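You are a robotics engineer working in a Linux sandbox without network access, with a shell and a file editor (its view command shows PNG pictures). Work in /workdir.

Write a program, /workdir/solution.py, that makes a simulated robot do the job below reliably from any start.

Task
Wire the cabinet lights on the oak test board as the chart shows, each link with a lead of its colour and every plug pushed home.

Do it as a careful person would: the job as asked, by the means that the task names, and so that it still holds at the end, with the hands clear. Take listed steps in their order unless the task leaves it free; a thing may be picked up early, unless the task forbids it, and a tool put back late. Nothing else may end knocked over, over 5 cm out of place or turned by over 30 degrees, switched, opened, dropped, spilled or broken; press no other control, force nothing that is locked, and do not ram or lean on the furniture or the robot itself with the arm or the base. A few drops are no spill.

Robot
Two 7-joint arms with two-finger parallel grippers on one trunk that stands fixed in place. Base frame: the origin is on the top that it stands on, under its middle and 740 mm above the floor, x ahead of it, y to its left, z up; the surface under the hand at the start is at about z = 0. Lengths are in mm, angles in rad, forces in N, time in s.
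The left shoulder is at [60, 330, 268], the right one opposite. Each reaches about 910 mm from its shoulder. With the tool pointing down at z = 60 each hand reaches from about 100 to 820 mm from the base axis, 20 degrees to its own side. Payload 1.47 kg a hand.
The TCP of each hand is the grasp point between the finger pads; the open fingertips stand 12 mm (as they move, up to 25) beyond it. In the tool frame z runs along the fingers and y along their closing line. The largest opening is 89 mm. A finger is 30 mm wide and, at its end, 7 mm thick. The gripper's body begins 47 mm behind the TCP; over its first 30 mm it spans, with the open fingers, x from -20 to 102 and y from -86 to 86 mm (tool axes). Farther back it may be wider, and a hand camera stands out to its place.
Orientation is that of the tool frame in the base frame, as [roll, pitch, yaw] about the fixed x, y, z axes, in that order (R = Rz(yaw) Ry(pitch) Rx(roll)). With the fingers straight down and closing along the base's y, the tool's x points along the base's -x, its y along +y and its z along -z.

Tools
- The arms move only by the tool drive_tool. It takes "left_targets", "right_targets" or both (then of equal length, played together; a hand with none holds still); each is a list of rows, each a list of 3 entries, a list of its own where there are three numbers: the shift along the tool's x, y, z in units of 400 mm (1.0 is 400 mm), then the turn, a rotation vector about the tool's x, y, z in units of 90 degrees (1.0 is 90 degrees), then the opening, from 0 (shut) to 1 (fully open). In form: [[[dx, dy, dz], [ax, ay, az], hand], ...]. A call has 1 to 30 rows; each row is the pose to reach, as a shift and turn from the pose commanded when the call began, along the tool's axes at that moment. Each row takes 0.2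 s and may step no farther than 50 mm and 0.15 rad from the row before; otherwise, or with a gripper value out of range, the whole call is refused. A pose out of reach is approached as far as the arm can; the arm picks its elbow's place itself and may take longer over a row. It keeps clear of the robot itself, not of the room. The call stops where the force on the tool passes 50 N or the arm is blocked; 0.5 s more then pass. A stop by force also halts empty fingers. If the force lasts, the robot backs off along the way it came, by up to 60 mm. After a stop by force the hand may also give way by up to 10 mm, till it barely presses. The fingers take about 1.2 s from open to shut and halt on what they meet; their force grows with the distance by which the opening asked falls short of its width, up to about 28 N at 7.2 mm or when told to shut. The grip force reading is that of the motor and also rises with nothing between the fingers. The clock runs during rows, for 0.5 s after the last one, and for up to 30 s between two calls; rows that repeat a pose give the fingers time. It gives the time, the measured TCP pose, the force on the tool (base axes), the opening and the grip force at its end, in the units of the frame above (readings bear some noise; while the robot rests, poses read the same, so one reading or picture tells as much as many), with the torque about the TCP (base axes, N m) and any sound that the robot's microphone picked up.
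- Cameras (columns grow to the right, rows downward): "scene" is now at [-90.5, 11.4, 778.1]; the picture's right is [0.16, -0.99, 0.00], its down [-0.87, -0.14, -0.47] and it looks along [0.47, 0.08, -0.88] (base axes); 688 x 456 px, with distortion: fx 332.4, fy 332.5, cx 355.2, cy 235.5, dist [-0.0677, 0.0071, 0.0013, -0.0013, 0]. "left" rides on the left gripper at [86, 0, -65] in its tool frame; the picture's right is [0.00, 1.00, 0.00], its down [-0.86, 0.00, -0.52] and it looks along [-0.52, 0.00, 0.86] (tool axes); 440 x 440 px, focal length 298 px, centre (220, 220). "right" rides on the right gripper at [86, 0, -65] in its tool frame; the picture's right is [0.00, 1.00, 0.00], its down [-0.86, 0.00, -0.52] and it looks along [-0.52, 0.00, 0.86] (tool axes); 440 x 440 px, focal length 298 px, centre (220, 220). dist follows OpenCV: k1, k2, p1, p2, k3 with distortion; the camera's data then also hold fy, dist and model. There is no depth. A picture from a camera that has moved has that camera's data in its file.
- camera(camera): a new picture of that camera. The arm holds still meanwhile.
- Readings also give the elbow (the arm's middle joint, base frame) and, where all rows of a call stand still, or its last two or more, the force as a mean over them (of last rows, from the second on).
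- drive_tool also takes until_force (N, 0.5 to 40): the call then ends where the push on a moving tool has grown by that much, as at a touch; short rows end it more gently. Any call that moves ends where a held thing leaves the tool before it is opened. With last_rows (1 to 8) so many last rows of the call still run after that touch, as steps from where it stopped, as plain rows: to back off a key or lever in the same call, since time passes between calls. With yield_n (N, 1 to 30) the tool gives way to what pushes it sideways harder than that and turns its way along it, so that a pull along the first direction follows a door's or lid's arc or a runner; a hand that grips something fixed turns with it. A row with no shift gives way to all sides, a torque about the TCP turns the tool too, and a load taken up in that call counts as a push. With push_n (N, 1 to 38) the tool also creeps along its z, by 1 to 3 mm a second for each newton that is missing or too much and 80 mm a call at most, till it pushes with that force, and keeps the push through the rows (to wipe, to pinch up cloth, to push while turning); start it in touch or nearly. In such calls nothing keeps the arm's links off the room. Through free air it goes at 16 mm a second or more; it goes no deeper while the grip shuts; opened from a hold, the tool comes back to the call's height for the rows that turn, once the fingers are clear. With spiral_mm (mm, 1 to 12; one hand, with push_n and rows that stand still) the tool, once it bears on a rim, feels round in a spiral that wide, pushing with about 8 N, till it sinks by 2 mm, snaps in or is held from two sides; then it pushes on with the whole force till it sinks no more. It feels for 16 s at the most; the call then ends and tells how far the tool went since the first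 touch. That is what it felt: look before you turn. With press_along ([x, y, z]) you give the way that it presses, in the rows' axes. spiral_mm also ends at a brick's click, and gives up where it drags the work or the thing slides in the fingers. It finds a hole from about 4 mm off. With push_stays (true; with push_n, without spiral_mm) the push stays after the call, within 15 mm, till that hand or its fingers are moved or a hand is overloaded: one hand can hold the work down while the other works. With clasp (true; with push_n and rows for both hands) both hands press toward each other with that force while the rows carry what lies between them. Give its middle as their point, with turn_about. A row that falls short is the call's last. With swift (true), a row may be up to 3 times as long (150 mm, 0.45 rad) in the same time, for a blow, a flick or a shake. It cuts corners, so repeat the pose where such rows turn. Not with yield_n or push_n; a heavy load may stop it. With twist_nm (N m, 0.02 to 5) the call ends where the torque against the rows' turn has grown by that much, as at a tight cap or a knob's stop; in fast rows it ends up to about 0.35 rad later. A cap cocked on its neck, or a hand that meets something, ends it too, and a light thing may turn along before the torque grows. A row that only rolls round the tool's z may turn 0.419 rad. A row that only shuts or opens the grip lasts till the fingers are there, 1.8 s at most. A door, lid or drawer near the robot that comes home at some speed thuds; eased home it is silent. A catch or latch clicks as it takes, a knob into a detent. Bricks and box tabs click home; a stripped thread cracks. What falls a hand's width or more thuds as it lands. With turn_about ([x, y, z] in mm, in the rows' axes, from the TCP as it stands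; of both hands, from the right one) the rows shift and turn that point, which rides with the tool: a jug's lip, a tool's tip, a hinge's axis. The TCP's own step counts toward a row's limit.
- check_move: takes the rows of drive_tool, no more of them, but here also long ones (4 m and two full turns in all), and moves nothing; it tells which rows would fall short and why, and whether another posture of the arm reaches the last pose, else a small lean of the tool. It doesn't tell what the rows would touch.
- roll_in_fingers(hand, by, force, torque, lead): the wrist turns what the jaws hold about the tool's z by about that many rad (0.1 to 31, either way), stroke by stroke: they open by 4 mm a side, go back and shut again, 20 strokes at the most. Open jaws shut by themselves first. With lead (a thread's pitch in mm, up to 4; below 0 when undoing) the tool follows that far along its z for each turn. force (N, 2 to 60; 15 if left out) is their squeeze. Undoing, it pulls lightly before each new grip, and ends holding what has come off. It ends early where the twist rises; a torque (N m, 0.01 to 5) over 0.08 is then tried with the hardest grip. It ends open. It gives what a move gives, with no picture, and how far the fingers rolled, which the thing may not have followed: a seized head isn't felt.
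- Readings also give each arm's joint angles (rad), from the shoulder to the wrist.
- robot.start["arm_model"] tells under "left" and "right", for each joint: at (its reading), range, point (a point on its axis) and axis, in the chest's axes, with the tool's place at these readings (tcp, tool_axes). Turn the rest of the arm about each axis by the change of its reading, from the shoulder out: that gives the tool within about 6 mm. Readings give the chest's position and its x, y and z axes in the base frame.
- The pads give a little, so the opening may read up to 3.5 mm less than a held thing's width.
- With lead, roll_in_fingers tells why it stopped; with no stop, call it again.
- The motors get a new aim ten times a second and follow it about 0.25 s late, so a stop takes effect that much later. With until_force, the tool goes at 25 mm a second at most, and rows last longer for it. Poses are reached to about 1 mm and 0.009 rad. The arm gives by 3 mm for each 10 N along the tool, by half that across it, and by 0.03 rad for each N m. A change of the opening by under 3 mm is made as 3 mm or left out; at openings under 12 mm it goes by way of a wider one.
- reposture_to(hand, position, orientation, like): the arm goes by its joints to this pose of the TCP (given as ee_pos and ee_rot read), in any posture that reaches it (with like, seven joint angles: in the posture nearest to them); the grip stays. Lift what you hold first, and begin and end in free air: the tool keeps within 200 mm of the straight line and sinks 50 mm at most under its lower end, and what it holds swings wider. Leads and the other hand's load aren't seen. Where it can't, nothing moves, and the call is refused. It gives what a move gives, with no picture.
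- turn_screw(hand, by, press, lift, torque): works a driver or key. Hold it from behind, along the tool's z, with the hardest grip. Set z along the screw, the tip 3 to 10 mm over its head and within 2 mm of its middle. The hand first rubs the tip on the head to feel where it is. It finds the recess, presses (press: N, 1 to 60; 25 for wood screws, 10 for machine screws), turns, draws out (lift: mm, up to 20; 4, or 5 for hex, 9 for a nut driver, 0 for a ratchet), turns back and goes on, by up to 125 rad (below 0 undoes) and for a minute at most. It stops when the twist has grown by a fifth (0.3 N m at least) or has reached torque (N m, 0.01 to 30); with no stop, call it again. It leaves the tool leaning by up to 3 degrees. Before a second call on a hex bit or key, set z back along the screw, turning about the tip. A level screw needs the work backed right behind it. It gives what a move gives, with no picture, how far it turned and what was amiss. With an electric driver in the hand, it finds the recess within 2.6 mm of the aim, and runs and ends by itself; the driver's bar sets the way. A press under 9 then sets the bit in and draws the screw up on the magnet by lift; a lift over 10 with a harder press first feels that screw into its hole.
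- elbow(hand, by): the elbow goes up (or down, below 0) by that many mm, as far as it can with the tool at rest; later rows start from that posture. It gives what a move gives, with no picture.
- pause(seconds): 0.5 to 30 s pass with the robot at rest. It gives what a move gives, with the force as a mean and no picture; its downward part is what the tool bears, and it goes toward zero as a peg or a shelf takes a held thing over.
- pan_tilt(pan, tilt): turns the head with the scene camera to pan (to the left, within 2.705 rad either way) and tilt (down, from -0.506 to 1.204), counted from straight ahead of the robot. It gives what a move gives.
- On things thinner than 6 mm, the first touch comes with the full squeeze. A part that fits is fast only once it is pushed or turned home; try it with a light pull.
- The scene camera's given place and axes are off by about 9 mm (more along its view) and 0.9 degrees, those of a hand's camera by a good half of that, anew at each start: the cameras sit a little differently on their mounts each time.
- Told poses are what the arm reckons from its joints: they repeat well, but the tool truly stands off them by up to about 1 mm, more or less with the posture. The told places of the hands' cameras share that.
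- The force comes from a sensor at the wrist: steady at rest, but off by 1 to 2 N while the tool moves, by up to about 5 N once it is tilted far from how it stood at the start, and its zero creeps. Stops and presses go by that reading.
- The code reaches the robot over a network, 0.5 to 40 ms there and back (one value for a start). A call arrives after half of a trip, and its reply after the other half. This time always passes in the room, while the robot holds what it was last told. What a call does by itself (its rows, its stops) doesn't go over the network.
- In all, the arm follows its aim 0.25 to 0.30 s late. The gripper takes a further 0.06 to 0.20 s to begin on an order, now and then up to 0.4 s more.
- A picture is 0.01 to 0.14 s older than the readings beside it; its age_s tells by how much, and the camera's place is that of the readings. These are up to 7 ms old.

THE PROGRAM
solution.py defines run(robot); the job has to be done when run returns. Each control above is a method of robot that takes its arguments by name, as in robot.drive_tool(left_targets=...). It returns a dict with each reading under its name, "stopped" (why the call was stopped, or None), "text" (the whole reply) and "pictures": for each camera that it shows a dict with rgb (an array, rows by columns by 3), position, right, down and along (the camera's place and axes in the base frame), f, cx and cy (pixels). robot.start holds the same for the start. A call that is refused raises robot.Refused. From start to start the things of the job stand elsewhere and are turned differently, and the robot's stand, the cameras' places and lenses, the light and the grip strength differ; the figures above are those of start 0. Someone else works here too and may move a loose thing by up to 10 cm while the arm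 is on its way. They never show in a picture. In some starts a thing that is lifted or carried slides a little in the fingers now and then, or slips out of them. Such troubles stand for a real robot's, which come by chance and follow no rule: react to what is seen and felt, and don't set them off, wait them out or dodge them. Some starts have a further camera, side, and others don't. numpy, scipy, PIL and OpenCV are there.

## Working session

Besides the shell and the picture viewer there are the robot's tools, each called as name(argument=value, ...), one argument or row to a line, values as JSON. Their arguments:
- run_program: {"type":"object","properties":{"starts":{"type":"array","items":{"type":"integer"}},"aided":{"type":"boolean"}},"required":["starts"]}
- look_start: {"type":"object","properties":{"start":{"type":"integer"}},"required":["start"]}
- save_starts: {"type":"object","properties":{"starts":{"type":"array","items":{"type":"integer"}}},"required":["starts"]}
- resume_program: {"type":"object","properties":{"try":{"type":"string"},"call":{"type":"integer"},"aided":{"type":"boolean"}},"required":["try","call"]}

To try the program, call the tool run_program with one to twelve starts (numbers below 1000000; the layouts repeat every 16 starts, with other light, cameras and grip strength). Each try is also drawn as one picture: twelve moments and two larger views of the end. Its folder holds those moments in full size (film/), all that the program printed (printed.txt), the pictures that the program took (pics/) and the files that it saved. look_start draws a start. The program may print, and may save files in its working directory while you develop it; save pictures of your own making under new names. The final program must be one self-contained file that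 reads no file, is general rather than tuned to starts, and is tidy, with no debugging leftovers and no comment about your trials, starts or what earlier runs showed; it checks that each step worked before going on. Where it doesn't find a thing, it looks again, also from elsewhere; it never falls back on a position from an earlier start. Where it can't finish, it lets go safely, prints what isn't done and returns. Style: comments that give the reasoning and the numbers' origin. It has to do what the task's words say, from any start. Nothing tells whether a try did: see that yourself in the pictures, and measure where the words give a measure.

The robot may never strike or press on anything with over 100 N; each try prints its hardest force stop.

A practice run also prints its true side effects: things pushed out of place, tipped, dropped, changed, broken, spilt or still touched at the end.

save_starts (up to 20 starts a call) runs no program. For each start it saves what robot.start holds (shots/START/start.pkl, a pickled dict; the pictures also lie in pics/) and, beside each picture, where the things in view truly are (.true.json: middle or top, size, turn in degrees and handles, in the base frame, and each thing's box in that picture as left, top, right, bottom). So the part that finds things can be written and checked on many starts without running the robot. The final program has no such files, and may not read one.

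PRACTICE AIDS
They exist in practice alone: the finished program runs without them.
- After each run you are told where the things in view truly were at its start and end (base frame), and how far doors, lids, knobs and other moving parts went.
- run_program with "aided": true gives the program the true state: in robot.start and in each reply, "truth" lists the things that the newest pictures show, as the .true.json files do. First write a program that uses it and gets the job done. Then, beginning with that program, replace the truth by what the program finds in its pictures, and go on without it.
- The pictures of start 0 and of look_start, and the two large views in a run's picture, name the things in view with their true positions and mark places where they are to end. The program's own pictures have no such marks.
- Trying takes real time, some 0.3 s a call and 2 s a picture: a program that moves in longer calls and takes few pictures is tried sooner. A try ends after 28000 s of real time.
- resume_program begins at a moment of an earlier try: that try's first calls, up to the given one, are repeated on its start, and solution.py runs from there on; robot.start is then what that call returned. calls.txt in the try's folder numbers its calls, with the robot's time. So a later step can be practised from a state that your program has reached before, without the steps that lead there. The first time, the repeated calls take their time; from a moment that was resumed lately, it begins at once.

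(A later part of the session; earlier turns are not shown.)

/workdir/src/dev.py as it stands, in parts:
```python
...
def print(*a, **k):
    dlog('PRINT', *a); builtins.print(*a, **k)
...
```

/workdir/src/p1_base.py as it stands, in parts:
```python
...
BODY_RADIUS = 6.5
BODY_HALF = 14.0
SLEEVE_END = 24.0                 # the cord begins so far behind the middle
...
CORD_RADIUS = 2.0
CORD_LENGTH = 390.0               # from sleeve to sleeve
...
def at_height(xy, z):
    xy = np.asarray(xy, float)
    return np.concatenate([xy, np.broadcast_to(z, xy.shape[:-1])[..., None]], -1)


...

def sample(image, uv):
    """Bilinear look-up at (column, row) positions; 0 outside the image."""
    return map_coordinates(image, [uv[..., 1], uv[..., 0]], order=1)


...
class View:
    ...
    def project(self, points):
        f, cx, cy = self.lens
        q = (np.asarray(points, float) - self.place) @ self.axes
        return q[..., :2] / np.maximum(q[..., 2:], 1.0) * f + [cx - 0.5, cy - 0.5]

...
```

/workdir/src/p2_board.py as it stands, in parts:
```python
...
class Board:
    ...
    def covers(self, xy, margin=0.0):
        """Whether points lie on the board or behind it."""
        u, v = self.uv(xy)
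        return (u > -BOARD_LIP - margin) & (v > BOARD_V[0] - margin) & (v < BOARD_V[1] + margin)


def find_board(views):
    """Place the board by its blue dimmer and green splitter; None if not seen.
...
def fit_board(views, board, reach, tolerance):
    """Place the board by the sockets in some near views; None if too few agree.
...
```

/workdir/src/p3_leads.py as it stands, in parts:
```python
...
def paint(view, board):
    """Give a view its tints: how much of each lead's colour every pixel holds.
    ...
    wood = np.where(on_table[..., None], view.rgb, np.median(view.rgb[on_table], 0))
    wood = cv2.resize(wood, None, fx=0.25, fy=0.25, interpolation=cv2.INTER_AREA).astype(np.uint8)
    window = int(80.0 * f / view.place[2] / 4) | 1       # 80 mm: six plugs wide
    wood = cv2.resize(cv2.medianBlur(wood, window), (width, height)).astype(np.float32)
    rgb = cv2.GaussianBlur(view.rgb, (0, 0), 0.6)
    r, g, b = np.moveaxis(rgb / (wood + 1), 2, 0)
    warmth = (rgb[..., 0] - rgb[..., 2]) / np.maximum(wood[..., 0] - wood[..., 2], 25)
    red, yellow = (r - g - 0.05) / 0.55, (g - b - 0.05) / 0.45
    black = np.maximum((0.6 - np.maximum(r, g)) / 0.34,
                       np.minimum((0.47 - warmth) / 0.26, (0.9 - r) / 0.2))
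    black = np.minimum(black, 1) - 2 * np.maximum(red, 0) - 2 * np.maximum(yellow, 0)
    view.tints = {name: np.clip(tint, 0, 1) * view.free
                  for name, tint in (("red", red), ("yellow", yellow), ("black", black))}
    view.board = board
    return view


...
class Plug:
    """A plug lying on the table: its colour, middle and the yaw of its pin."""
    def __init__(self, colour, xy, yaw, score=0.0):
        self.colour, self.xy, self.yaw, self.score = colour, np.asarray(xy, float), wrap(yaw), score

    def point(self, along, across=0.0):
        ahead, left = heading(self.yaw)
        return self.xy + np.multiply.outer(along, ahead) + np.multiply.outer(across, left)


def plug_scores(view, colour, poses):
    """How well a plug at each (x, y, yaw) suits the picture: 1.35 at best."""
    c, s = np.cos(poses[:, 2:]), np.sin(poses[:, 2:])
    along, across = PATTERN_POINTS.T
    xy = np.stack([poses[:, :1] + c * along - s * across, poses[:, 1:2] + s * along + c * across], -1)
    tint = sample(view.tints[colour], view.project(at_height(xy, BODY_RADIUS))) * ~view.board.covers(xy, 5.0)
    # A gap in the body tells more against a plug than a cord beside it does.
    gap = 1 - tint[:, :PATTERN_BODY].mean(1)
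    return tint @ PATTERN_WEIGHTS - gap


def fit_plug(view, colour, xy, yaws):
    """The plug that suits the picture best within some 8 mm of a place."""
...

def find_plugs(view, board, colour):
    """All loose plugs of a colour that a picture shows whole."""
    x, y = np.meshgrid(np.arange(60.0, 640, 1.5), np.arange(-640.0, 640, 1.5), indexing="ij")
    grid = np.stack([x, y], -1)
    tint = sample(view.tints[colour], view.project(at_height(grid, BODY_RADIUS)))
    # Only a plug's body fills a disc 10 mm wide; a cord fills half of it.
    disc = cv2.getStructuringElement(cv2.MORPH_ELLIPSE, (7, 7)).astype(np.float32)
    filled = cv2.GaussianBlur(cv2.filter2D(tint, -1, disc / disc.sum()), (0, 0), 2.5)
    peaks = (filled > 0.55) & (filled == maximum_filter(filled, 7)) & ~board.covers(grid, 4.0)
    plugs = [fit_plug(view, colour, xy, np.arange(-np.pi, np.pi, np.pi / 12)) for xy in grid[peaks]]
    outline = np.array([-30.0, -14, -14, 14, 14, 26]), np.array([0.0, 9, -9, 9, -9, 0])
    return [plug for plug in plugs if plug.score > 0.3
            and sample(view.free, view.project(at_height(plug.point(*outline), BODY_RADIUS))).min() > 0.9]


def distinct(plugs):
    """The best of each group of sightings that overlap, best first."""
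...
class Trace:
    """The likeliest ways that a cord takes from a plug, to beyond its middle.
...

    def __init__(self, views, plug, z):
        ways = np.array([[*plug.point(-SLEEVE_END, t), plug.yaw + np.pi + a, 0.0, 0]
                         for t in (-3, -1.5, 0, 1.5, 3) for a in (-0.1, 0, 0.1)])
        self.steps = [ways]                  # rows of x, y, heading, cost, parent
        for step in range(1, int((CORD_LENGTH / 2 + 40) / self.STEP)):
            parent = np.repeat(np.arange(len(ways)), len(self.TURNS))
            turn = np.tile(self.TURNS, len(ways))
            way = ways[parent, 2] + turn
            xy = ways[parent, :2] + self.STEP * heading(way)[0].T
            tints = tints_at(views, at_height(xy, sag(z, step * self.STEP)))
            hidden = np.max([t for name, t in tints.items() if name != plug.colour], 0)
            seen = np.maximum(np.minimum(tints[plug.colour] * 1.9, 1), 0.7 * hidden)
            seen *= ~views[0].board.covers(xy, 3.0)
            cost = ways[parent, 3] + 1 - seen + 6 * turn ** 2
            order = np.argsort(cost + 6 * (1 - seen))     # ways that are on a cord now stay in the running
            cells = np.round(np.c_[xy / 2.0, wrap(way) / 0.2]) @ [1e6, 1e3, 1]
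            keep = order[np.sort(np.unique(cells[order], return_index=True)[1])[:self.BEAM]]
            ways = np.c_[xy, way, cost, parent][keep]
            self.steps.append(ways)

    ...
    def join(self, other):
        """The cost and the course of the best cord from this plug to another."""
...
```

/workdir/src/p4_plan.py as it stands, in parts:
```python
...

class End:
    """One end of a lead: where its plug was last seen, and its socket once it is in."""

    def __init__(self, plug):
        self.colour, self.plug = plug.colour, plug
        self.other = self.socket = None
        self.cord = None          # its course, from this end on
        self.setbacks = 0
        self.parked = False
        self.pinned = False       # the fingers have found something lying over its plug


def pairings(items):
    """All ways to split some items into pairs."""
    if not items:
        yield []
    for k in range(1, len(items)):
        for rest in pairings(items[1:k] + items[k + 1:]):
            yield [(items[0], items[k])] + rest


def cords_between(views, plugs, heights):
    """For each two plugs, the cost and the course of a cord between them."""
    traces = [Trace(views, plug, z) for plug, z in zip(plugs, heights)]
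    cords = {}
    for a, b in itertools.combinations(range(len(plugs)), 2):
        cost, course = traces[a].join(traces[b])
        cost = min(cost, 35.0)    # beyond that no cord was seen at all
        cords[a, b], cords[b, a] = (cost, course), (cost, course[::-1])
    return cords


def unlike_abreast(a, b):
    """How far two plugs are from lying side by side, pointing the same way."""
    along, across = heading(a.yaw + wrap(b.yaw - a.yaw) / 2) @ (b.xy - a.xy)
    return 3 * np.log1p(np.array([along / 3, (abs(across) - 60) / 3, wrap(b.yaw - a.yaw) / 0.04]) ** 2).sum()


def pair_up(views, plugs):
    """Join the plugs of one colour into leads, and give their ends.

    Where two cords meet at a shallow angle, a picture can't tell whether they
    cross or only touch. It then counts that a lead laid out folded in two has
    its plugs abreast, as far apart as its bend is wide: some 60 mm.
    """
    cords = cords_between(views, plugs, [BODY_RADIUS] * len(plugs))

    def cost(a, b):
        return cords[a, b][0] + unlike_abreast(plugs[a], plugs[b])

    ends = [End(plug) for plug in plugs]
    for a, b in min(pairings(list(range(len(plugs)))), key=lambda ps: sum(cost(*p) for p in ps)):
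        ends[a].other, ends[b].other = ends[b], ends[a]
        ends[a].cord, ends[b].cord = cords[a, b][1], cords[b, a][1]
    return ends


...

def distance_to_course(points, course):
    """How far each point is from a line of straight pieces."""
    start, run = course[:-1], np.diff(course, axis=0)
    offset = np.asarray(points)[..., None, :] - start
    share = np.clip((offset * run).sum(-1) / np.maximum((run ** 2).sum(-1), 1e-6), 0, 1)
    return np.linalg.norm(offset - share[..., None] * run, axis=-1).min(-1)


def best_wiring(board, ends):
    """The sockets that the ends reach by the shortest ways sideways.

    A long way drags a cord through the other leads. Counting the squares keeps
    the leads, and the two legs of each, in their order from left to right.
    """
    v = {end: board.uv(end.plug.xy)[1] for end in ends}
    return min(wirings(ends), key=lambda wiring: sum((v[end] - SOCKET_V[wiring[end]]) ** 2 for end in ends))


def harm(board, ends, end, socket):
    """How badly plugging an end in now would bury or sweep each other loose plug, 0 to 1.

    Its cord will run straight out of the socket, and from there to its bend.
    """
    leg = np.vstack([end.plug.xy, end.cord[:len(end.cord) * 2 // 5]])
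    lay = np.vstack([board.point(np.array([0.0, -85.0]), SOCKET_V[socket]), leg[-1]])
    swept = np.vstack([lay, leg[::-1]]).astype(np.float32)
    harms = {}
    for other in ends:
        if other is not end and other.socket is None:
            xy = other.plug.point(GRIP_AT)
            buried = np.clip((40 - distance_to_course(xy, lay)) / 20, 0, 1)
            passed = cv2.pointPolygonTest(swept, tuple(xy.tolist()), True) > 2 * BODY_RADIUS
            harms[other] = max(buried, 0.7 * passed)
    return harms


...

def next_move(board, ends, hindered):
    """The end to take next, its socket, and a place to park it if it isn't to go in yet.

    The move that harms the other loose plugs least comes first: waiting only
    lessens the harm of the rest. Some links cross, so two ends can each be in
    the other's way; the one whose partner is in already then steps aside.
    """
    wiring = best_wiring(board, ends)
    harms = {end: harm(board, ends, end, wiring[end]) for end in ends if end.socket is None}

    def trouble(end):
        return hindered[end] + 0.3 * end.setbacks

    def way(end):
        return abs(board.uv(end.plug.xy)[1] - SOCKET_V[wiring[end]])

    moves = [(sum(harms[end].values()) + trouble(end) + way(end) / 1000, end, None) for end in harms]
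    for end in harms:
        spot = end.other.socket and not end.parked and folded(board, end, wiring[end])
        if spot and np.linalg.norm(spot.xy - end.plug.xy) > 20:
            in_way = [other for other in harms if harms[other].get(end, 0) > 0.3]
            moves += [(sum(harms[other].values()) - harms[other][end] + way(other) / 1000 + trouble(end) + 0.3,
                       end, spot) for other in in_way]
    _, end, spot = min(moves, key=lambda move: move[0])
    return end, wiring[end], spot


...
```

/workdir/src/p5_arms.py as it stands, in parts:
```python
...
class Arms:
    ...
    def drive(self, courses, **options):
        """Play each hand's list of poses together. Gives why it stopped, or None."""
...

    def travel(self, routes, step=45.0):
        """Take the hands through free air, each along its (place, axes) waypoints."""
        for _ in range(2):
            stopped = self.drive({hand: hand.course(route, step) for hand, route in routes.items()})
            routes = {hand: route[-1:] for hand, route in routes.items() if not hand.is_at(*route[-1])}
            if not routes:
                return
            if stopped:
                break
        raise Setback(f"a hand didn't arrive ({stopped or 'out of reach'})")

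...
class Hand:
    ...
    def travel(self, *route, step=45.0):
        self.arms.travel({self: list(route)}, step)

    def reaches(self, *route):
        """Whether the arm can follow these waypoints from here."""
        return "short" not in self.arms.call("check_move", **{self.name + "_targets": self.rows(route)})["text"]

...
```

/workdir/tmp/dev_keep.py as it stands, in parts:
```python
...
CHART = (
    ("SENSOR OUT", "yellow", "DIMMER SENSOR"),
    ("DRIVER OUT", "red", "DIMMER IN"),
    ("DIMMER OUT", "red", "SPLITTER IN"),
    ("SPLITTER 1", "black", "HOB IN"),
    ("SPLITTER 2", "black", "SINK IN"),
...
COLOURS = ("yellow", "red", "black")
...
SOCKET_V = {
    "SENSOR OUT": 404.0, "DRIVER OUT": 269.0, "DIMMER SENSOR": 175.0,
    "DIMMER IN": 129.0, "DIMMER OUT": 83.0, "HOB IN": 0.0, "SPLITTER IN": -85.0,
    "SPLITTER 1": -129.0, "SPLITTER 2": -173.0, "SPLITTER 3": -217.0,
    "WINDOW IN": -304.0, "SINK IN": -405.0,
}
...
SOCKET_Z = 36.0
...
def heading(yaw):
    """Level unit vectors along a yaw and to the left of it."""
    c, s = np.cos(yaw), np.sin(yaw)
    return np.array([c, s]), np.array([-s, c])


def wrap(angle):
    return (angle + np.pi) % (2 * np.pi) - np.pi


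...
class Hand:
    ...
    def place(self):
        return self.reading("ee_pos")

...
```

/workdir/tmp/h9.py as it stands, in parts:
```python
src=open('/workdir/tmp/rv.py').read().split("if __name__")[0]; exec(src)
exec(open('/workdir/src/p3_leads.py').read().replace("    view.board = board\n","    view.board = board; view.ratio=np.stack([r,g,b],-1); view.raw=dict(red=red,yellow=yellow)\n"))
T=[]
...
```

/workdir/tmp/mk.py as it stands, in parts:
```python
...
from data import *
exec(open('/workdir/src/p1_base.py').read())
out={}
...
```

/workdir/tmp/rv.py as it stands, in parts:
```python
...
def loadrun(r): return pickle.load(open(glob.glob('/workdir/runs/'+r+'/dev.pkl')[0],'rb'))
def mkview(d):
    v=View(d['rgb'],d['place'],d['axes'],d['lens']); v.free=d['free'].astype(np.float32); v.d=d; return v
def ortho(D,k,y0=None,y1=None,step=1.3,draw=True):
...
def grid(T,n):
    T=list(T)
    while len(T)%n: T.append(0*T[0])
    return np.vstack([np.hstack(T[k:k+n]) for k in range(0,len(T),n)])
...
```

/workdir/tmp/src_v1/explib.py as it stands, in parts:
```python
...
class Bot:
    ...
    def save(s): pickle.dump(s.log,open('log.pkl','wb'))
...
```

View /workdir/tmp/a.png

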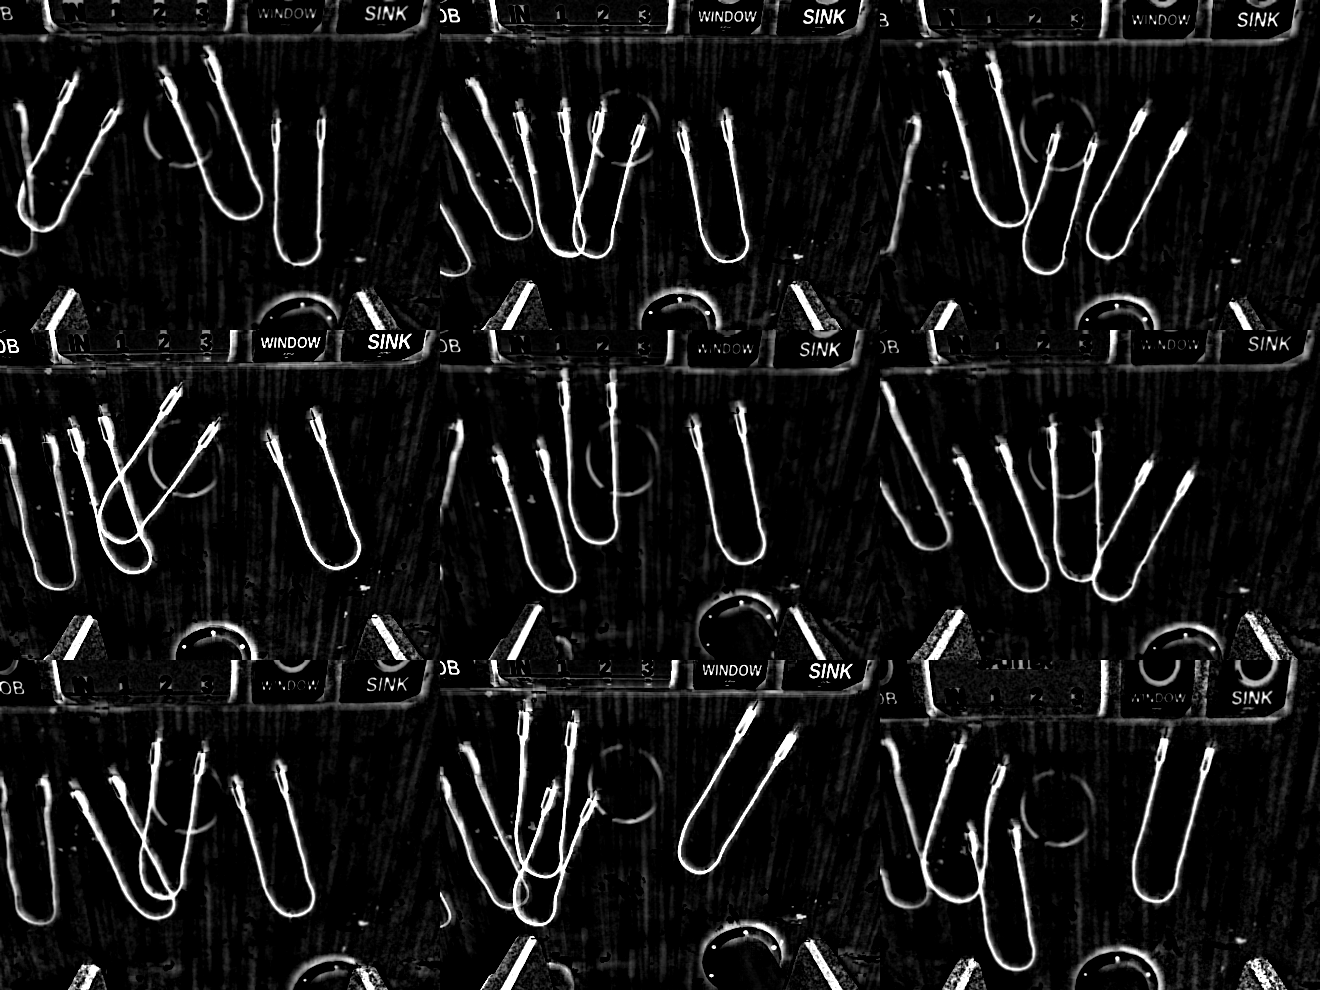

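```bash
cd /workdir; cp -r src tmp/src_v2; python3 - <<'E'
s=open('src/p3_leads.py').read()
old=s[s.index("    black = np.maximum((0.6"):s.index("    view.board = board\n")]
new='''    light, coloured = np.maximum(r, g), 2 * np.maximum(red, 0) + 2 * np.maximum(yellow, 0)
    black = np.maximum((0.6 - light) / 0.34, np.minimum((0.47 - warmth) / 0.26, (0.9 - r) / 0.2))
    # Blur pales a thin black cord, but it still takes half the light off its sides; stains take a quarter.
    thin = (0.75 - light / cv2.morphologyEx(np.clip(light, 0.01, 1), cv2.MORPH_CLOSE, np.ones((9, 9)))) / 0.35

    def tints(dark):
        return {name: np.clip(tint, 0, 1) * view.free
                for name, tint in (("red", red), ("yellow", yellow), ("black", np.minimum(dark, 1) - coloured))}

    view.plug_tints, view.tints = tints(black), tints(np.maximum(black, thin))
'''
s=s.replace(old,new)
s=s.replace("tint = sample(view.tints[colour], view.project(at_height(xy, BODY_RADIUS))) * ~view.board.covers(xy, 5.0)","tint = sample(view.plug_tints[colour], view.project(at_height(xy, BODY_RADIUS))) * ~view.board.covers(xy, 5.0)")
s=s.replace("tint = sample(view.tints[colour], view.project(at_height(grid, BODY_RADIUS)))","tint = sample(view.plug_tints[colour], view.project(at_height(grid, BODY_RADIUS)))")
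s=s.replace("def __init__(self, views, plug, z):","def __init__(self, views, plug, z, length=CORD_LENGTH / 2 + 40):")
s=s.replace("for step in range(1, int((CORD_LENGTH / 2 + 40) / self.STEP)):","for step in range(1, int(length / self.STEP)):")
s=s.replace('''    plugs = [fit_plug(view, colour, xy, np.arange(-np.pi, np.pi, np.pi / 12)) for xy in grid[peaks]]
''','''    plugs = [fit_plug(view, colour, xy, np.arange(-np.pi, np.pi, np.pi / 12)) for xy in grid[peaks]]
    plugs = [right_way_round(view, plug) if 0.3 < plug.score < 1.0 else plug for plug in plugs]
''')
s=s.replace('''def find_plugs(''','''def right_way_round(view, plug):
    """A crowded plug looks much the same from both ends, but only one has a cord behind it."""
    turned = fit_plug(view, plug.colour, plug.xy, plug.yaw + np.pi + np.linspace(-0.3, 0.3, 3))
    return max((plug, turned), key=lambda p: p.score - Trace([view], p, BODY_RADIUS, 60.0).steps[-1][:, 3].min() / 12)


def find_plugs(''')
s+='''

def cord_profile(views, end):
    """A lead from one plug's front to the other's, as (x, y, z) every 4 mm.

    The cord's height is where near views from several sides agree on it, kept
    smooth along the cord by dynamic programming. It is good to about 1 mm.
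    """
    course = gaussian_filter1d(end.cord, 1.5, axis=0, mode="nearest")
    run = np.gradient(course, axis=0)
    normal = run[:, ::-1] * [1, -1] / np.maximum(np.linalg.norm(run, axis=1, keepdims=True), 0.1)
    offsets, heights = np.arange(-6.0, 6.1, 0.5), np.arange(-3.0, 16.1, 0.5)
    places = course[:, None] + offsets[:, None] * normal[:, None]
    points = at_height(np.repeat(places[:, :, None], len(heights), 2), heights)
    votes = np.zeros(points.shape[:-1])
    for view in views:
        uv = view.project(points)
        ridge = cv2.GaussianBlur(view.plug_tints[end.colour], (0, 0), 0.6 * CORD_RADIUS * view.lens[0] / view.place[2])
        votes += sample(ridge, uv) * (sample(view.free, uv).min((1, 2), keepdims=True) > 0.99) / len(views)
    best, trail = votes[0], []
    for vote in votes[1:]:
        aside = best - 0.06 * np.subtract.outer(offsets, offsets)[:, :, None] ** 2
        upward = aside.max(1)[:, None] - 0.09 * np.subtract.outer(heights, heights) ** 2
        trail.append((aside.argmax(1), upward.argmax(2)))
        best = upward.max(2) + vote
    i, j = np.unravel_index(best.argmax(), best.shape)
    cord = [points[-1, i, j]]
    for k in range(len(trail) - 1, -1, -1):
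        j = trail[k][1][i, j]
        i = trail[k][0][i, j]
        cord.append(points[k, i, j])
    first, last = (at_height(e.plug.point(np.arange(BODY_HALF, -SLEEVE_END, -Trace.STEP)), BODY_RADIUS)
                   for e in (end, end.other))
    return np.vstack([first, cord[::-1], last[::-1]])


def side_of(points, course):
    """Each point's distance from a course, positive on its left, and the nearest place on it."""
    offset = np.asarray(points)[..., None, :] - course
    nearest = np.linalg.norm(offset, axis=-1).argmin(-1)
    run, offset = np.gradient(course, axis=0)[nearest], points - course[nearest]
    left = run[..., 0] * offset[..., 1] - run[..., 1] * offset[..., 0]
    return np.sign(left) * distance_to_course(points, course), nearest


def crossings(a, b):
    """Where two leads' profiles cross: the index on each, and whether a is on top.

    Where they touch, pictures show one cord, so the heights are compared just
    before and after. If a leaves on the side that it came from, but the two
    have changed places in height, they are twisted round each other.
    """
    side = side_of(a[:, :2], b[:, :2])[0]
    touching = np.flatnonzero(np.abs(side) < 2 * CORD_RADIUS + 1.5)
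    found = []
    for zone in np.split(touching, np.flatnonzero(np.diff(touching) > 2) + 1):
        if len(zone) == 0 or zone[0] == 0 or zone[-1] == len(a) - 1:
            continue
        i = zone[0] - 1, zone[-1] + 1
        j = np.flatnonzero(distance_to_course(b[:, :2], a[i[0]:i[1] + 1, :2]) < 2 * CORD_RADIUS + 1.5)
        j = max(j[0] - 1, 0), min(j[-1] + 1, len(b) - 1)
        a_z, b_z = ([lead[max(k[0] - 3, 0):k[0] + 2, 2].mean(), lead[k[1] - 1:k[1] + 4, 2].mean()]
                    for lead, k in ((a, i), (b, j)))
        if (a[i[1]] - a[i[0]]) @ (b[j[1]] - b[j[0]]) < 0:
            j, b_z = j[::-1], b_z[::-1]
        higher = np.subtract(a_z, b_z)
        if side[i[0]] * side[i[1]] < 0:
            found.append((np.mean(i), np.mean(j), higher.sum() > 0))
        elif higher.min() < -1.0 and higher.max() > 1.0:
            found += zip(i, j, higher > 0)
        DBG.append((i, j, side[i[0]] * side[i[1]] < 0, higher.round(1).tolist()))
    return found
'''
# move distance_to_course up to the geometry part
p=open('src/p4_plan.py').read()
d=p[p.index('def distance_to_course'):p.index('def best_wiring')]
p=p.replace(d,'')
open('src/p4_plan.py','w').write(p)
b=open('src/p1_base.py').read()
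b=b.replace('def sample(image',d+'def sample(image')
open('src/p1_base.py','w').write(b)
open('src/p3_leads.py','w').write(s)
E
cat > tmp/h10.py <<'E'
exec(open('/workdir/tmp/rv.py').read().split("if __name__")[0])
import time
def state_ends(D,k):
    S=D['states'][k]; V=[mkview(d) for d in D['views'][:8]]
    b=fit_board(V[2:8],find_board(V[:2]),18.,3.5); S['board']=(b.origin,b.yaw)
    V=[paint(mkview(D['views'][j]),b) for j in S['views']]
    E=[End(Plug(e['colour'],e['xy'],e['yaw'])) for e in S['ends']]
    for e,d in zip(E,S['ends']): e.other=E[d['other']]; e.socket=d['socket']
    return S,b,V,E
if __name__=='__main__':
  for s in (0,1,2,3,4,5,7,8,10,12,13,15):
    D=loadrun('014_start%d'%s); S,b,V,E=state_ends(D,0)
    for ia,ib,ks in S['groups']:
        if s==12 and ib==8: continue
        W=[paint(mkview(D['views'][k]),b) for k in ks]; t=time.time(); P=[]; cs=[]
        for e in (E[ia],E[ib]):
            cost,e.cord=Trace(V,e.plug,6.5).join(Trace(V,e.other.plug,6.5)); P.append(cord_profile(W,e)); cs.append(round(float(cost)))
        DBG=[]; c=crossings(*P)
        print(s,E[ia].colour,E[ib].colour,cs,[(int(i),int(j),bool(t)) for i,j,t in c],[(bool(d[2]),d[3]) for d in DBG],round(time.time()-t,1))
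E
python3 tmp/h10.py
```

```text
0 yellow red [5, 7] [(13, 32, True), (34, 73, True)] [(True, [3.6, 2.6]), (True, [3.0, 3.0]), (False, [-1.1, -1.4])] 0.3
0 red black [6, 7] [(22, 37, True), (41, 59, False)] [(True, [4.6, 2.6]), (True, [-2.3, -3.1])] 0.3
1 black black [4, 4] [(66, 63, True), (83, 81, False)] [(True, [2.4, 1.4]), (True, [-2.2, -2.5])] 0.3
2 yellow red [4, 17] [] [(False, [0.0, -0.1])] 0.3
2 red red [18, 17] [(39, 30, False), (57, 49, True)] [(False, [-3.0, 2.5])] 0.3
3 black black [4, 4] [(79, 73, True), (99, 33, True)] [(False, [-0.5, -1.0]), (True, [2.9, 3.5]), (True, [3.5, 4.4])] 0.3
4 red red [5, 5] [(31, 16, False), (73, 39, True)] [(True, [-3.9, -1.8]), (True, [3.0, 2.4])] 0.3
5 yellow red [5, 8] [(54, 38, False), (71, 23, False)] [(True, [-2.9, -3.7]), (True, [-4.0, -4.1])] 0.3
5 black black [5, 5] [(65, 71, True), (78, 84, False)] [(False, [5.8, -3.1])] 0.3
7 black black [4, 4] [(71, 64, False), (94, 33, True)] [(True, [-3.5, -2.5]), (True, [3.2, 4.7])] 0.3
8 red black [9, 5] [(45, 36, False), (61, 50, False)] [(True, [-2.3, -2.5]), (True, [-2.2, -0.8])] 0.3
8 black black [4, 5] [(65, 31, False)] [(True, [-3.5, -3.2])] 0.3
10 black black [4, 4] [(32, 68, True), (42, 56, False), (75, 37, True), (94, 90, True)] [(True, [2.2, 1.4]), (True, [-0.2, -3.9]), (True, [1.9, 4.0]), (True, [4.4, 4.0])] 0.3
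12 red red [5, 8] [(36, 22, False), (66, 44, True)] [(True, [-4.6, -3.1]), (True, [2.3, 1.7])] 0.3
12 black black [4, 4] [] [(False, [-2.5, -1.4])] 0.3
13 red red [5, 4] [(47, 35, False), (89, 13, False)] [(True, [-3.5, -3.5]), (False, [0.5, 0.5]), (True, [-2.8, -3.1])] 0.3
15 red red [10, 17] [(62, 29, False)] [(True, [-3.5, -3.5])] 0.3
15 black black [4, 4] [(37, 35, True), (55, 76, False), (79, 93, False), (98, 14, False)] [(True, [2.9, 3.4]), (True, [-2.4, -3.9]), (True, [-4.3, -3.5]), (True, [-3.4, -1.8])] 0.3
```

```bash
cd /workdir; python3 - <<'E'
s=open('src/p3_leads.py').read()
s=s.replace("        DBG.append((i, j, side[i[0]] * side[i[1]] < 0, higher.round(1).tolist()))\n","")
s=s.replace('''    def tints(dark):
        return {name: np.clip(tint, 0, 1) * view.free
                for name, tint in (("red", red), ("yellow", yellow), ("black", np.minimum(dark, 1) - coloured))}

    view.plug_tints, view.tints = tints(black), tints(np.maximum(black, thin))
''','''    def tints(gain, dark):
        return {name: np.clip(tint, 0, 1) * view.free
                for name, tint in zip(COLOURS, (gain * yellow, gain * red, np.minimum(dark, 1) - coloured))}

    view.plug_tints, view.tints = tints(1.0, black), tints(1.4, np.maximum(black, thin))
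''')
open('src/p3_leads.py','w').write(s)

p=open('src/p4_plan.py').read()
a=p.index('def pair_up('); b=p.index('def harm(')
p=p[:a]+'''def pair_up(views, plugs, count):
    """Join so many of the plugs of one colour into leads, and give their ends.

    Where two cords meet at a shallow angle, a picture can't tell whether they
    cross or only touch. It then counts that a lead laid out folded in two has
    its plugs abreast, as far apart as its bend is wide: some 60 mm.
    """
    cords = cords_between(views, plugs, [BODY_RADIUS] * len(plugs))

    def cost(a, b):
        return cords[a, b][0] + unlike_abreast(plugs[a], plugs[b]) - 60 * (plugs[a].score + plugs[b].score)

    pairs = min((pairs for chosen in itertools.combinations(range(len(plugs)), count)
                 for pairs in pairings(chosen)), key=lambda pairs: sum(cost(*pair) for pair in pairs))
    ends = []
    for a, b in pairs:
        ends += End(plugs[a]), End(plugs[b])
        ends[-2].join(ends[-1], cords[a, b][1])
    return ends


def follow(views, ends, found):
    """Tell which of the plugs found is which loose end, all of one colour.

    A plug that lies as it lay is the same plug. Of those that have moved, the
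    nearer is the likelier, and the cords have their say. An end that suits
    none of them is taken to be hidden where it was.
    """
    loose = [end for end in ends if end.socket is None]
    plugged = [end for end in ends if end.socket]
    cords = cords_between(views, found + [end.plug for end in plugged],
                          [BODY_RADIUS] * len(found) + [SOCKET_Z] * len(plugged))
    hidden = range(-max(1, len(loose) - len(found)), 0)

    def unlikely(end, plug):
        moved = np.linalg.norm(plug.xy - end.plug.xy) + 20 * abs(wrap(plug.yaw - end.plug.yaw))
        return 6 * np.log1p((moved / 8) ** 2) - 60 * plug.score

    single = {(end, k): unlikely(end, plug) for end in loose for k, plug in enumerate(found)}
    fixed = {end: len(found) + k for k, end in enumerate(plugged)}

    def cost(index):
        return (sum(single.get((end, index[end]), -3.0) for end in loose)
                + sum(cords.get((index[end], index[end.other]), [NO_CORD])[0] for end in ends) / 2)

    index = min(({**fixed, **dict(zip(loose, choice))}
                 for choice in itertools.permutations([*range(len(found)), *hidden], len(loose))), key=cost)
    for end in loose:
        end.plug = found[index[end]] if index[end] >= 0 else Plug(end.colour, end.plug.xy, end.plug.yaw)
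    for end in ends:
        end.cord = cords.get((index[end], index[end.other]), [NO_CORD, end.cord])[1]


def retrace(views, ends):
    """How the cords join some plugged ends of one colour, if plainly otherwise than was thought.

    Gives (end, end, course) for each lead then, else nothing.
    """
    cords = cords_between(views, [end.plug for end in ends], [SOCKET_Z] * len(ends))
    thought = sum(cords[k, ends.index(end.other)][0] for k, end in enumerate(ends)) / 2
    cost, pairs = min((sum(cords[pair][0] for pair in pairs), pairs) for pairs in pairings(range(len(ends))))
    return [(ends[a], ends[b], cords[a, b][1]) for a, b in pairs if cost < thought - NO_CORD / 2]


def leads_of(ends):
    """One end of each lead."""
    return [end for end in ends if ends.index(end) < ends.index(end.other)]


def best_wiring(board, ends):
    """A socket for each end as the chart asks: the one it is in, else the nearest sideways.

    A long way drags a cord through the other leads. Counting the squares keeps
    the leads, and the two legs of each, in their order from left to right.
    """
    def cost(plan):
        return (sum(end.socket not in (None, socket) for end, socket in plan),
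                sum((board.uv(end.plug.xy)[1] - SOCKET_V[socket]) ** 2 for end, socket in plan))

    wiring = {}
    for colour in COLOURS:
        mine = [end for lead in leads_of(ends) if lead.colour == colour for end in (lead, lead.other)]
        wiring.update(min((list(zip(mine, sum(turned, ())))
                           for links in itertools.permutations((a, b) for a, c, b in CHART if c == colour)
                           for turned in itertools.product(*((link, link[::-1]) for link in links))), key=cost))
    return wiring


'''+p[b:]
p=p.replace("        yield []\n    for k in range(1, len(items)):\n        for rest in pairings(items[1:k] + items[k + 1:]):","        yield []\n    for k in range(1, len(items)):\n        for rest in pairings([*items[1:k], *items[k + 1:]]):")
p=p.replace("        cost = min(cost, 35.0)    # beyond that no cord was seen at all\n","        cost = min(cost, NO_CORD)\n")
p=p.replace('''class End:
''','''NO_CORD = 35.0        # a traced cord costs 4 to 15; beyond this none was seen at all


class End:
''')
p=p.replace('''lying over its plug

''','''lying over its plug

    def join(self, other, cord):
        self.other, self.cord, other.other, other.cord = other, cord, self, cord[::-1]

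    def leg(self):
        """Its course from the pin's tip to where the lead's bend begins."""
        return np.vstack([self.plug.point(np.arange(28.0, -SLEEVE_END, -Trace.STEP)),
                          self.cord[:len(self.cord) * 2 // 5]])

''',1)
p=p.replace('''def next_move(board, ends, hindered):
    """The end to take next, its socket, and a place to park it if it isn't to go in yet.
''','''def next_move(board, ends, wiring, hindered):
    """The end to take next, and a place to park it if it isn't to go in yet.
''')
p=p.replace("    wiring = best_wiring(board, ends)\n    harms =","    harms =")
p=p.replace('''    _, end, spot = min(moves, key=lambda move: move[0])
    return end, wiring[end], spot
''','''    return min(moves, key=lambda move: move[0])[1:]


# ---------------------------------------------------------------------------
# Untangling
# ---------------------------------------------------------------------------

ELBOW_ROOM = 28.0     # between two legs: a finger at its opening takes 18.5 mm, the next plug 6.5


def gap(a, b):
    """How far leg a lies to the left of leg b, measured at the plug that lies farther back."""
    (right, on_b), (left, on_a) = side_of(a[9], b), side_of(b[9], a)
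    return -right if on_b >= on_a else left


def touching(a, b):
    return distance_to_course(np.vstack([a.leg(), a.cord, a.other.leg()]), b.cord).min() < 2 * CORD_RADIUS + 2


def unweave(a, b, found, wiring):
    """For two leads with these crossings, an end and the ends that it is to be lifted over.

    Leads that lie now over, now under each other are hooked; drawn apart, they
    would twist their loose plugs together. So the crossing nearest the plugs is
    undone, by its upper leg, till one lead lies wholly on top. That one is then
    lifted to its own side of the other. Gives None when nothing is left to do.
    """
    if not found:
        return None
    if len({on_top for _, _, on_top in found}) > 1:
        firsts = {a: min(found), a.other: max(found),
                  b: min(found, key=lambda c: c[1]), b.other: max(found, key=lambda c: c[1])}
        pairs = [(p, q) for p in (a, a.other) for q in (b, b.other) if firsts[p] is firsts[q]]
        if not pairs:
            return None
        p, q = min(pairs, key=lambda pair: abs(gap(pair[0].leg(), pair[1].leg())))
        return (p, [q]) if firsts[p][2] else (q, [p])
    upper, lower = ((a, a.other), (b, b.other)) if found[0][2] else ((b, b.other), (a, a.other))
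    side = np.sign(sum(SOCKET_V[wiring[p]] - SOCKET_V[wiring[q]] for p, q in zip(upper, lower)))
    for end in sorted(upper, key=lambda end: -side * gap(end.leg(), end.other.leg())):
        astray = [other for other in lower if side * gap(end.leg(), other.leg()) < 0]
        if astray:
            return end, astray
    return None


def swing(board, ends, end, sides, depth=2):
    """Where to lay an end so that its leg is on given sides of some legs, and stays so to the rest.

    sides holds (leg, 1 for its left or -1). The leg swings about the lead's
    bend. If a neighbour leaves no room, that one is to give way first; so this
    gives the end to move, and its spot.
    """
    own = end.leg()
    others = [other for other in ends if other is not end and other.socket is None
              and not any(np.array_equal(other.leg(), leg) for leg, _ in sides)]
    kept = [(other.leg(), np.sign(gap(own, other.leg()))) for other in others]
    length, yaw = np.linalg.norm(end.plug.xy - own[-1]), np.arctan2(*(end.plug.xy - own[-1])[::-1])
    options = []
    for turn, stretch in itertools.product(np.arange(-0.9, 0.91, 0.03), (0.0, -20.0, 20.0)):
        spot = Plug(end.colour, own[-1] + (length + stretch) * heading(yaw + turn)[0], yaw + turn)
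        if not board.covers(spot.xy, 36.0):
            leg = spot.point(np.arange(28.0, -length - stretch, -Trace.STEP))
            asked, lacking = (np.array([max(ELBOW_ROOM - side * gap(leg, other), 0) for other, side in group])
                              for group in (sides, kept))
            options.append((10 * asked @ asked + lacking @ lacking + 20 * abs(turn) + abs(stretch) / 2,
                            spot, leg, lacking))
    _, spot, leg, lacking = min(options, key=lambda option: option[0])
    if depth and lacking.max() > 4.0:
        k = lacking.argmax()
        return swing(board, [other for other in ends if other is not end], others[k], [(leg, -kept[k][1])], depth - 1)
    return end, spot
''')
open('src/p4_plan.py','w').write(p)

h=open('src/p5_arms.py').read()
h=h.replace('''    def travel(self, routes, step=45.0):
        """Take the hands through free air, each along its (place, axes) waypoints."""
        for _ in range(2):
            stopped = self.drive({hand: hand.course(route, step) for hand, route in routes.items()})''','''    def travel(self, routes, step=45.0, **options):
        """Take the hands through free air, each along its (place, axes) waypoints."""
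        for _ in range(2):
            stopped = self.drive({hand: hand.course(route, step) for hand, route in routes.items()}, **options)''')
h=h.replace('''    def reaches(''','''    def draw(self, *route):
        """Travel with a lead in the fingers, and give up before it pulls hard on anything."""
        self.arms.travel({self: list(route)}, 20.0, until_force=7.0)

    def reaches(''')
open('src/p5_arms.py','w').write(h)
E
cat > tmp/h11.py <<'E'
exec(open('/workdir/tmp/h10.py').read().split("if __name__")[0])
T=[]
for s in (0,1,2,4,5,7,8,10,12,15):
    D=loadrun('014_start%d'%s); S,b,V,E=state_ends(D,0)
    if s==12:
        E=sum((pair_up(V,distinct([p for v in V for p in find_plugs(v,b,c)])[:n+2],n) for c,n in zip(COLOURS,(2,4,6))),[])
        S['groups']=[(2,4,S['groups'][0][2])]
    for e in leads_of(E): e.join(e.other,Trace(V,e.plug,6.5).join(Trace(V,e.other.plug,6.5))[1])
    y0=b.origin[1]+400; x0=b.origin[0]+40; step=1.3
    im=ortho(D,0,y0,y0-850,draw=False); px=lambda q:np.c_[(y0-q[:,1])/step,(x0-q[:,0])/step].round().astype(np.int32)
    for ia,ib,ks in S['groups']:
        W=[paint(mkview(D['views'][k]),b) for k in ks]; t=time.time()
        c=crossings(cord_profile(W,E[ia]),cord_profile(W,E[ib])); m=unweave(E[ia],E[ib],c,best_wiring(b,E))
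        if m:
            e,o=m; e2,spot=swing(b,E,e,[(q.leg(),-np.sign(gap(e.leg(),q.leg()))) for q in o])
            print(s,E.index(e),[E.index(q) for q in o],E.index(e2),round(time.time()-t,1))
            cv2.arrowedLine(im,*[tuple(map(int,p)) for p in px(np.array([e2.plug.xy,spot.xy]))],(0,0,255),1)
            cv2.polylines(im,[px(spot.point(np.array([14,-150.])))],False,(0,255,255),1)
    T.append(im)
save('a',grid(T,2))
E
python3 tmp/h11.py
```

```text
Traceback (most recent call last):
  File "/workdir/tmp/h11.py", line 1, in <module>
    exec(open('/workdir/tmp/h10.py').read().split("if __name__")[0])
    ~~~~^^^^^^^^^^^^^^^^^^^^^^^^^^^^^^^^^^^^^^^^^^^^^^^^^^^^^^^^^^^^
  File "<string>", line 1
    exec(open('/workdir/tmp/rv.py').read().split("
                                                 ^
SyntaxError: unterminated string literal (detected at line 1)
```

View /workdir/tmp/a.png

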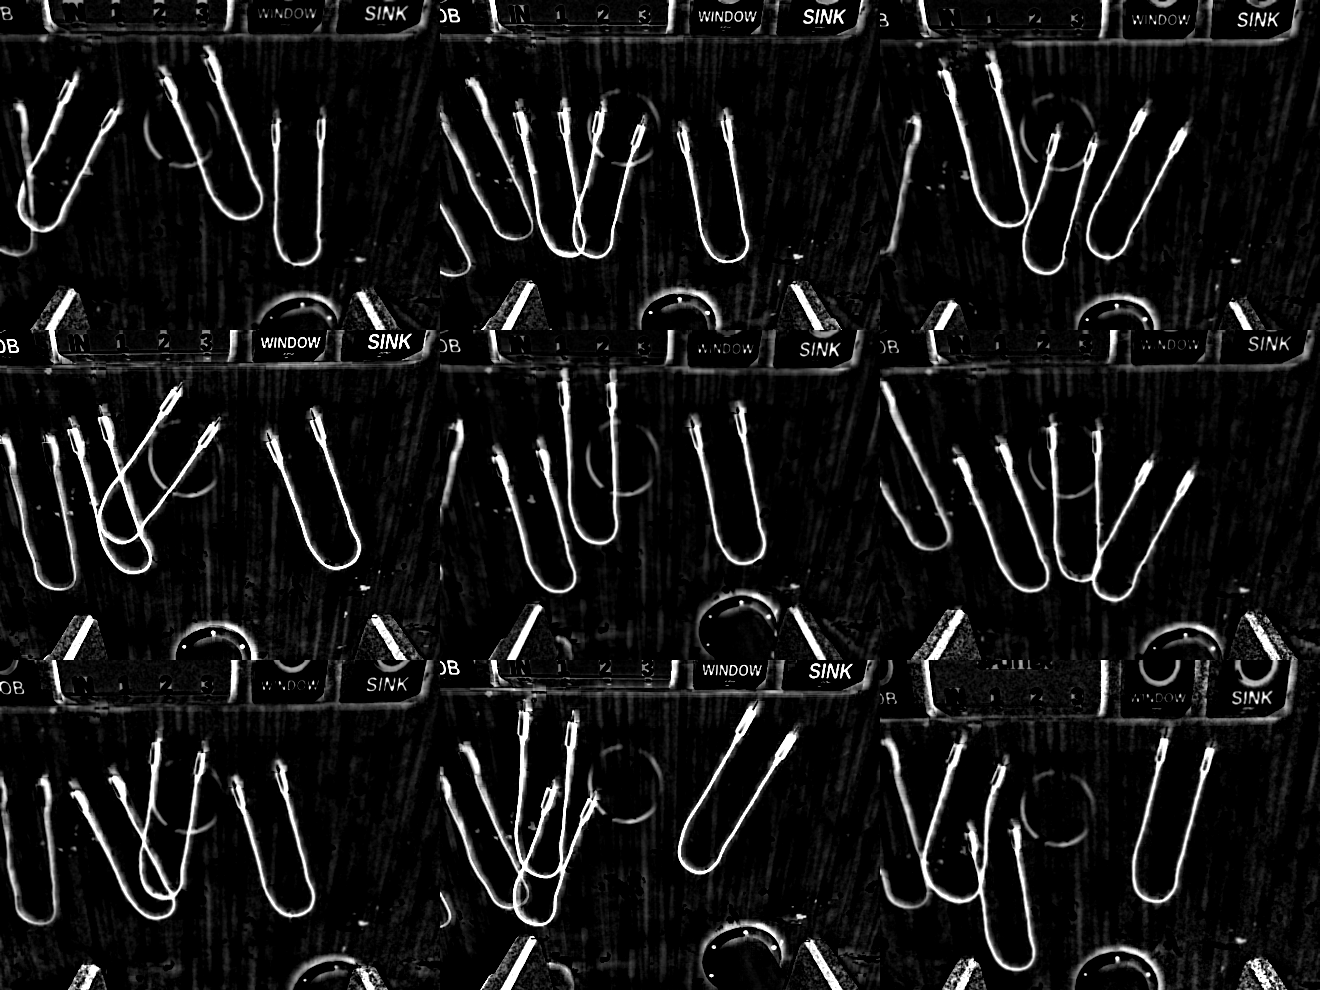

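```bash
cd /workdir; python3 - <<'E'
a=open('tmp/rv.py').read().split("if __name__")[0]
b=open('tmp/h10.py').read(); b=b[b.index('import time'):b.index("if __name__=='__main__'")]
open('tmp/lib.py','w').write(a+b)
s=open('tmp/h11.py').read().split('\n',1)[1]
open('tmp/h11.py','w').write("exec(open('/workdir/tmp/lib.py').read())\n"+s)
E
python3 tmp/h11.py
```

```text
0 2 [7] 2 0.2
1 10 [11] 10 0.2
2 3 [2] 3 0.2
4 4 [2] 4 0.2
5 11 [9] 11 0.2
7 10 [8] 10 0.2
8 9 [8] 10 0.4
10 10 [11] 10 0.2
12 4 [2] 4 0.2
15 4 [2] 5 0.4
15 9 [11] 9 0.2
```

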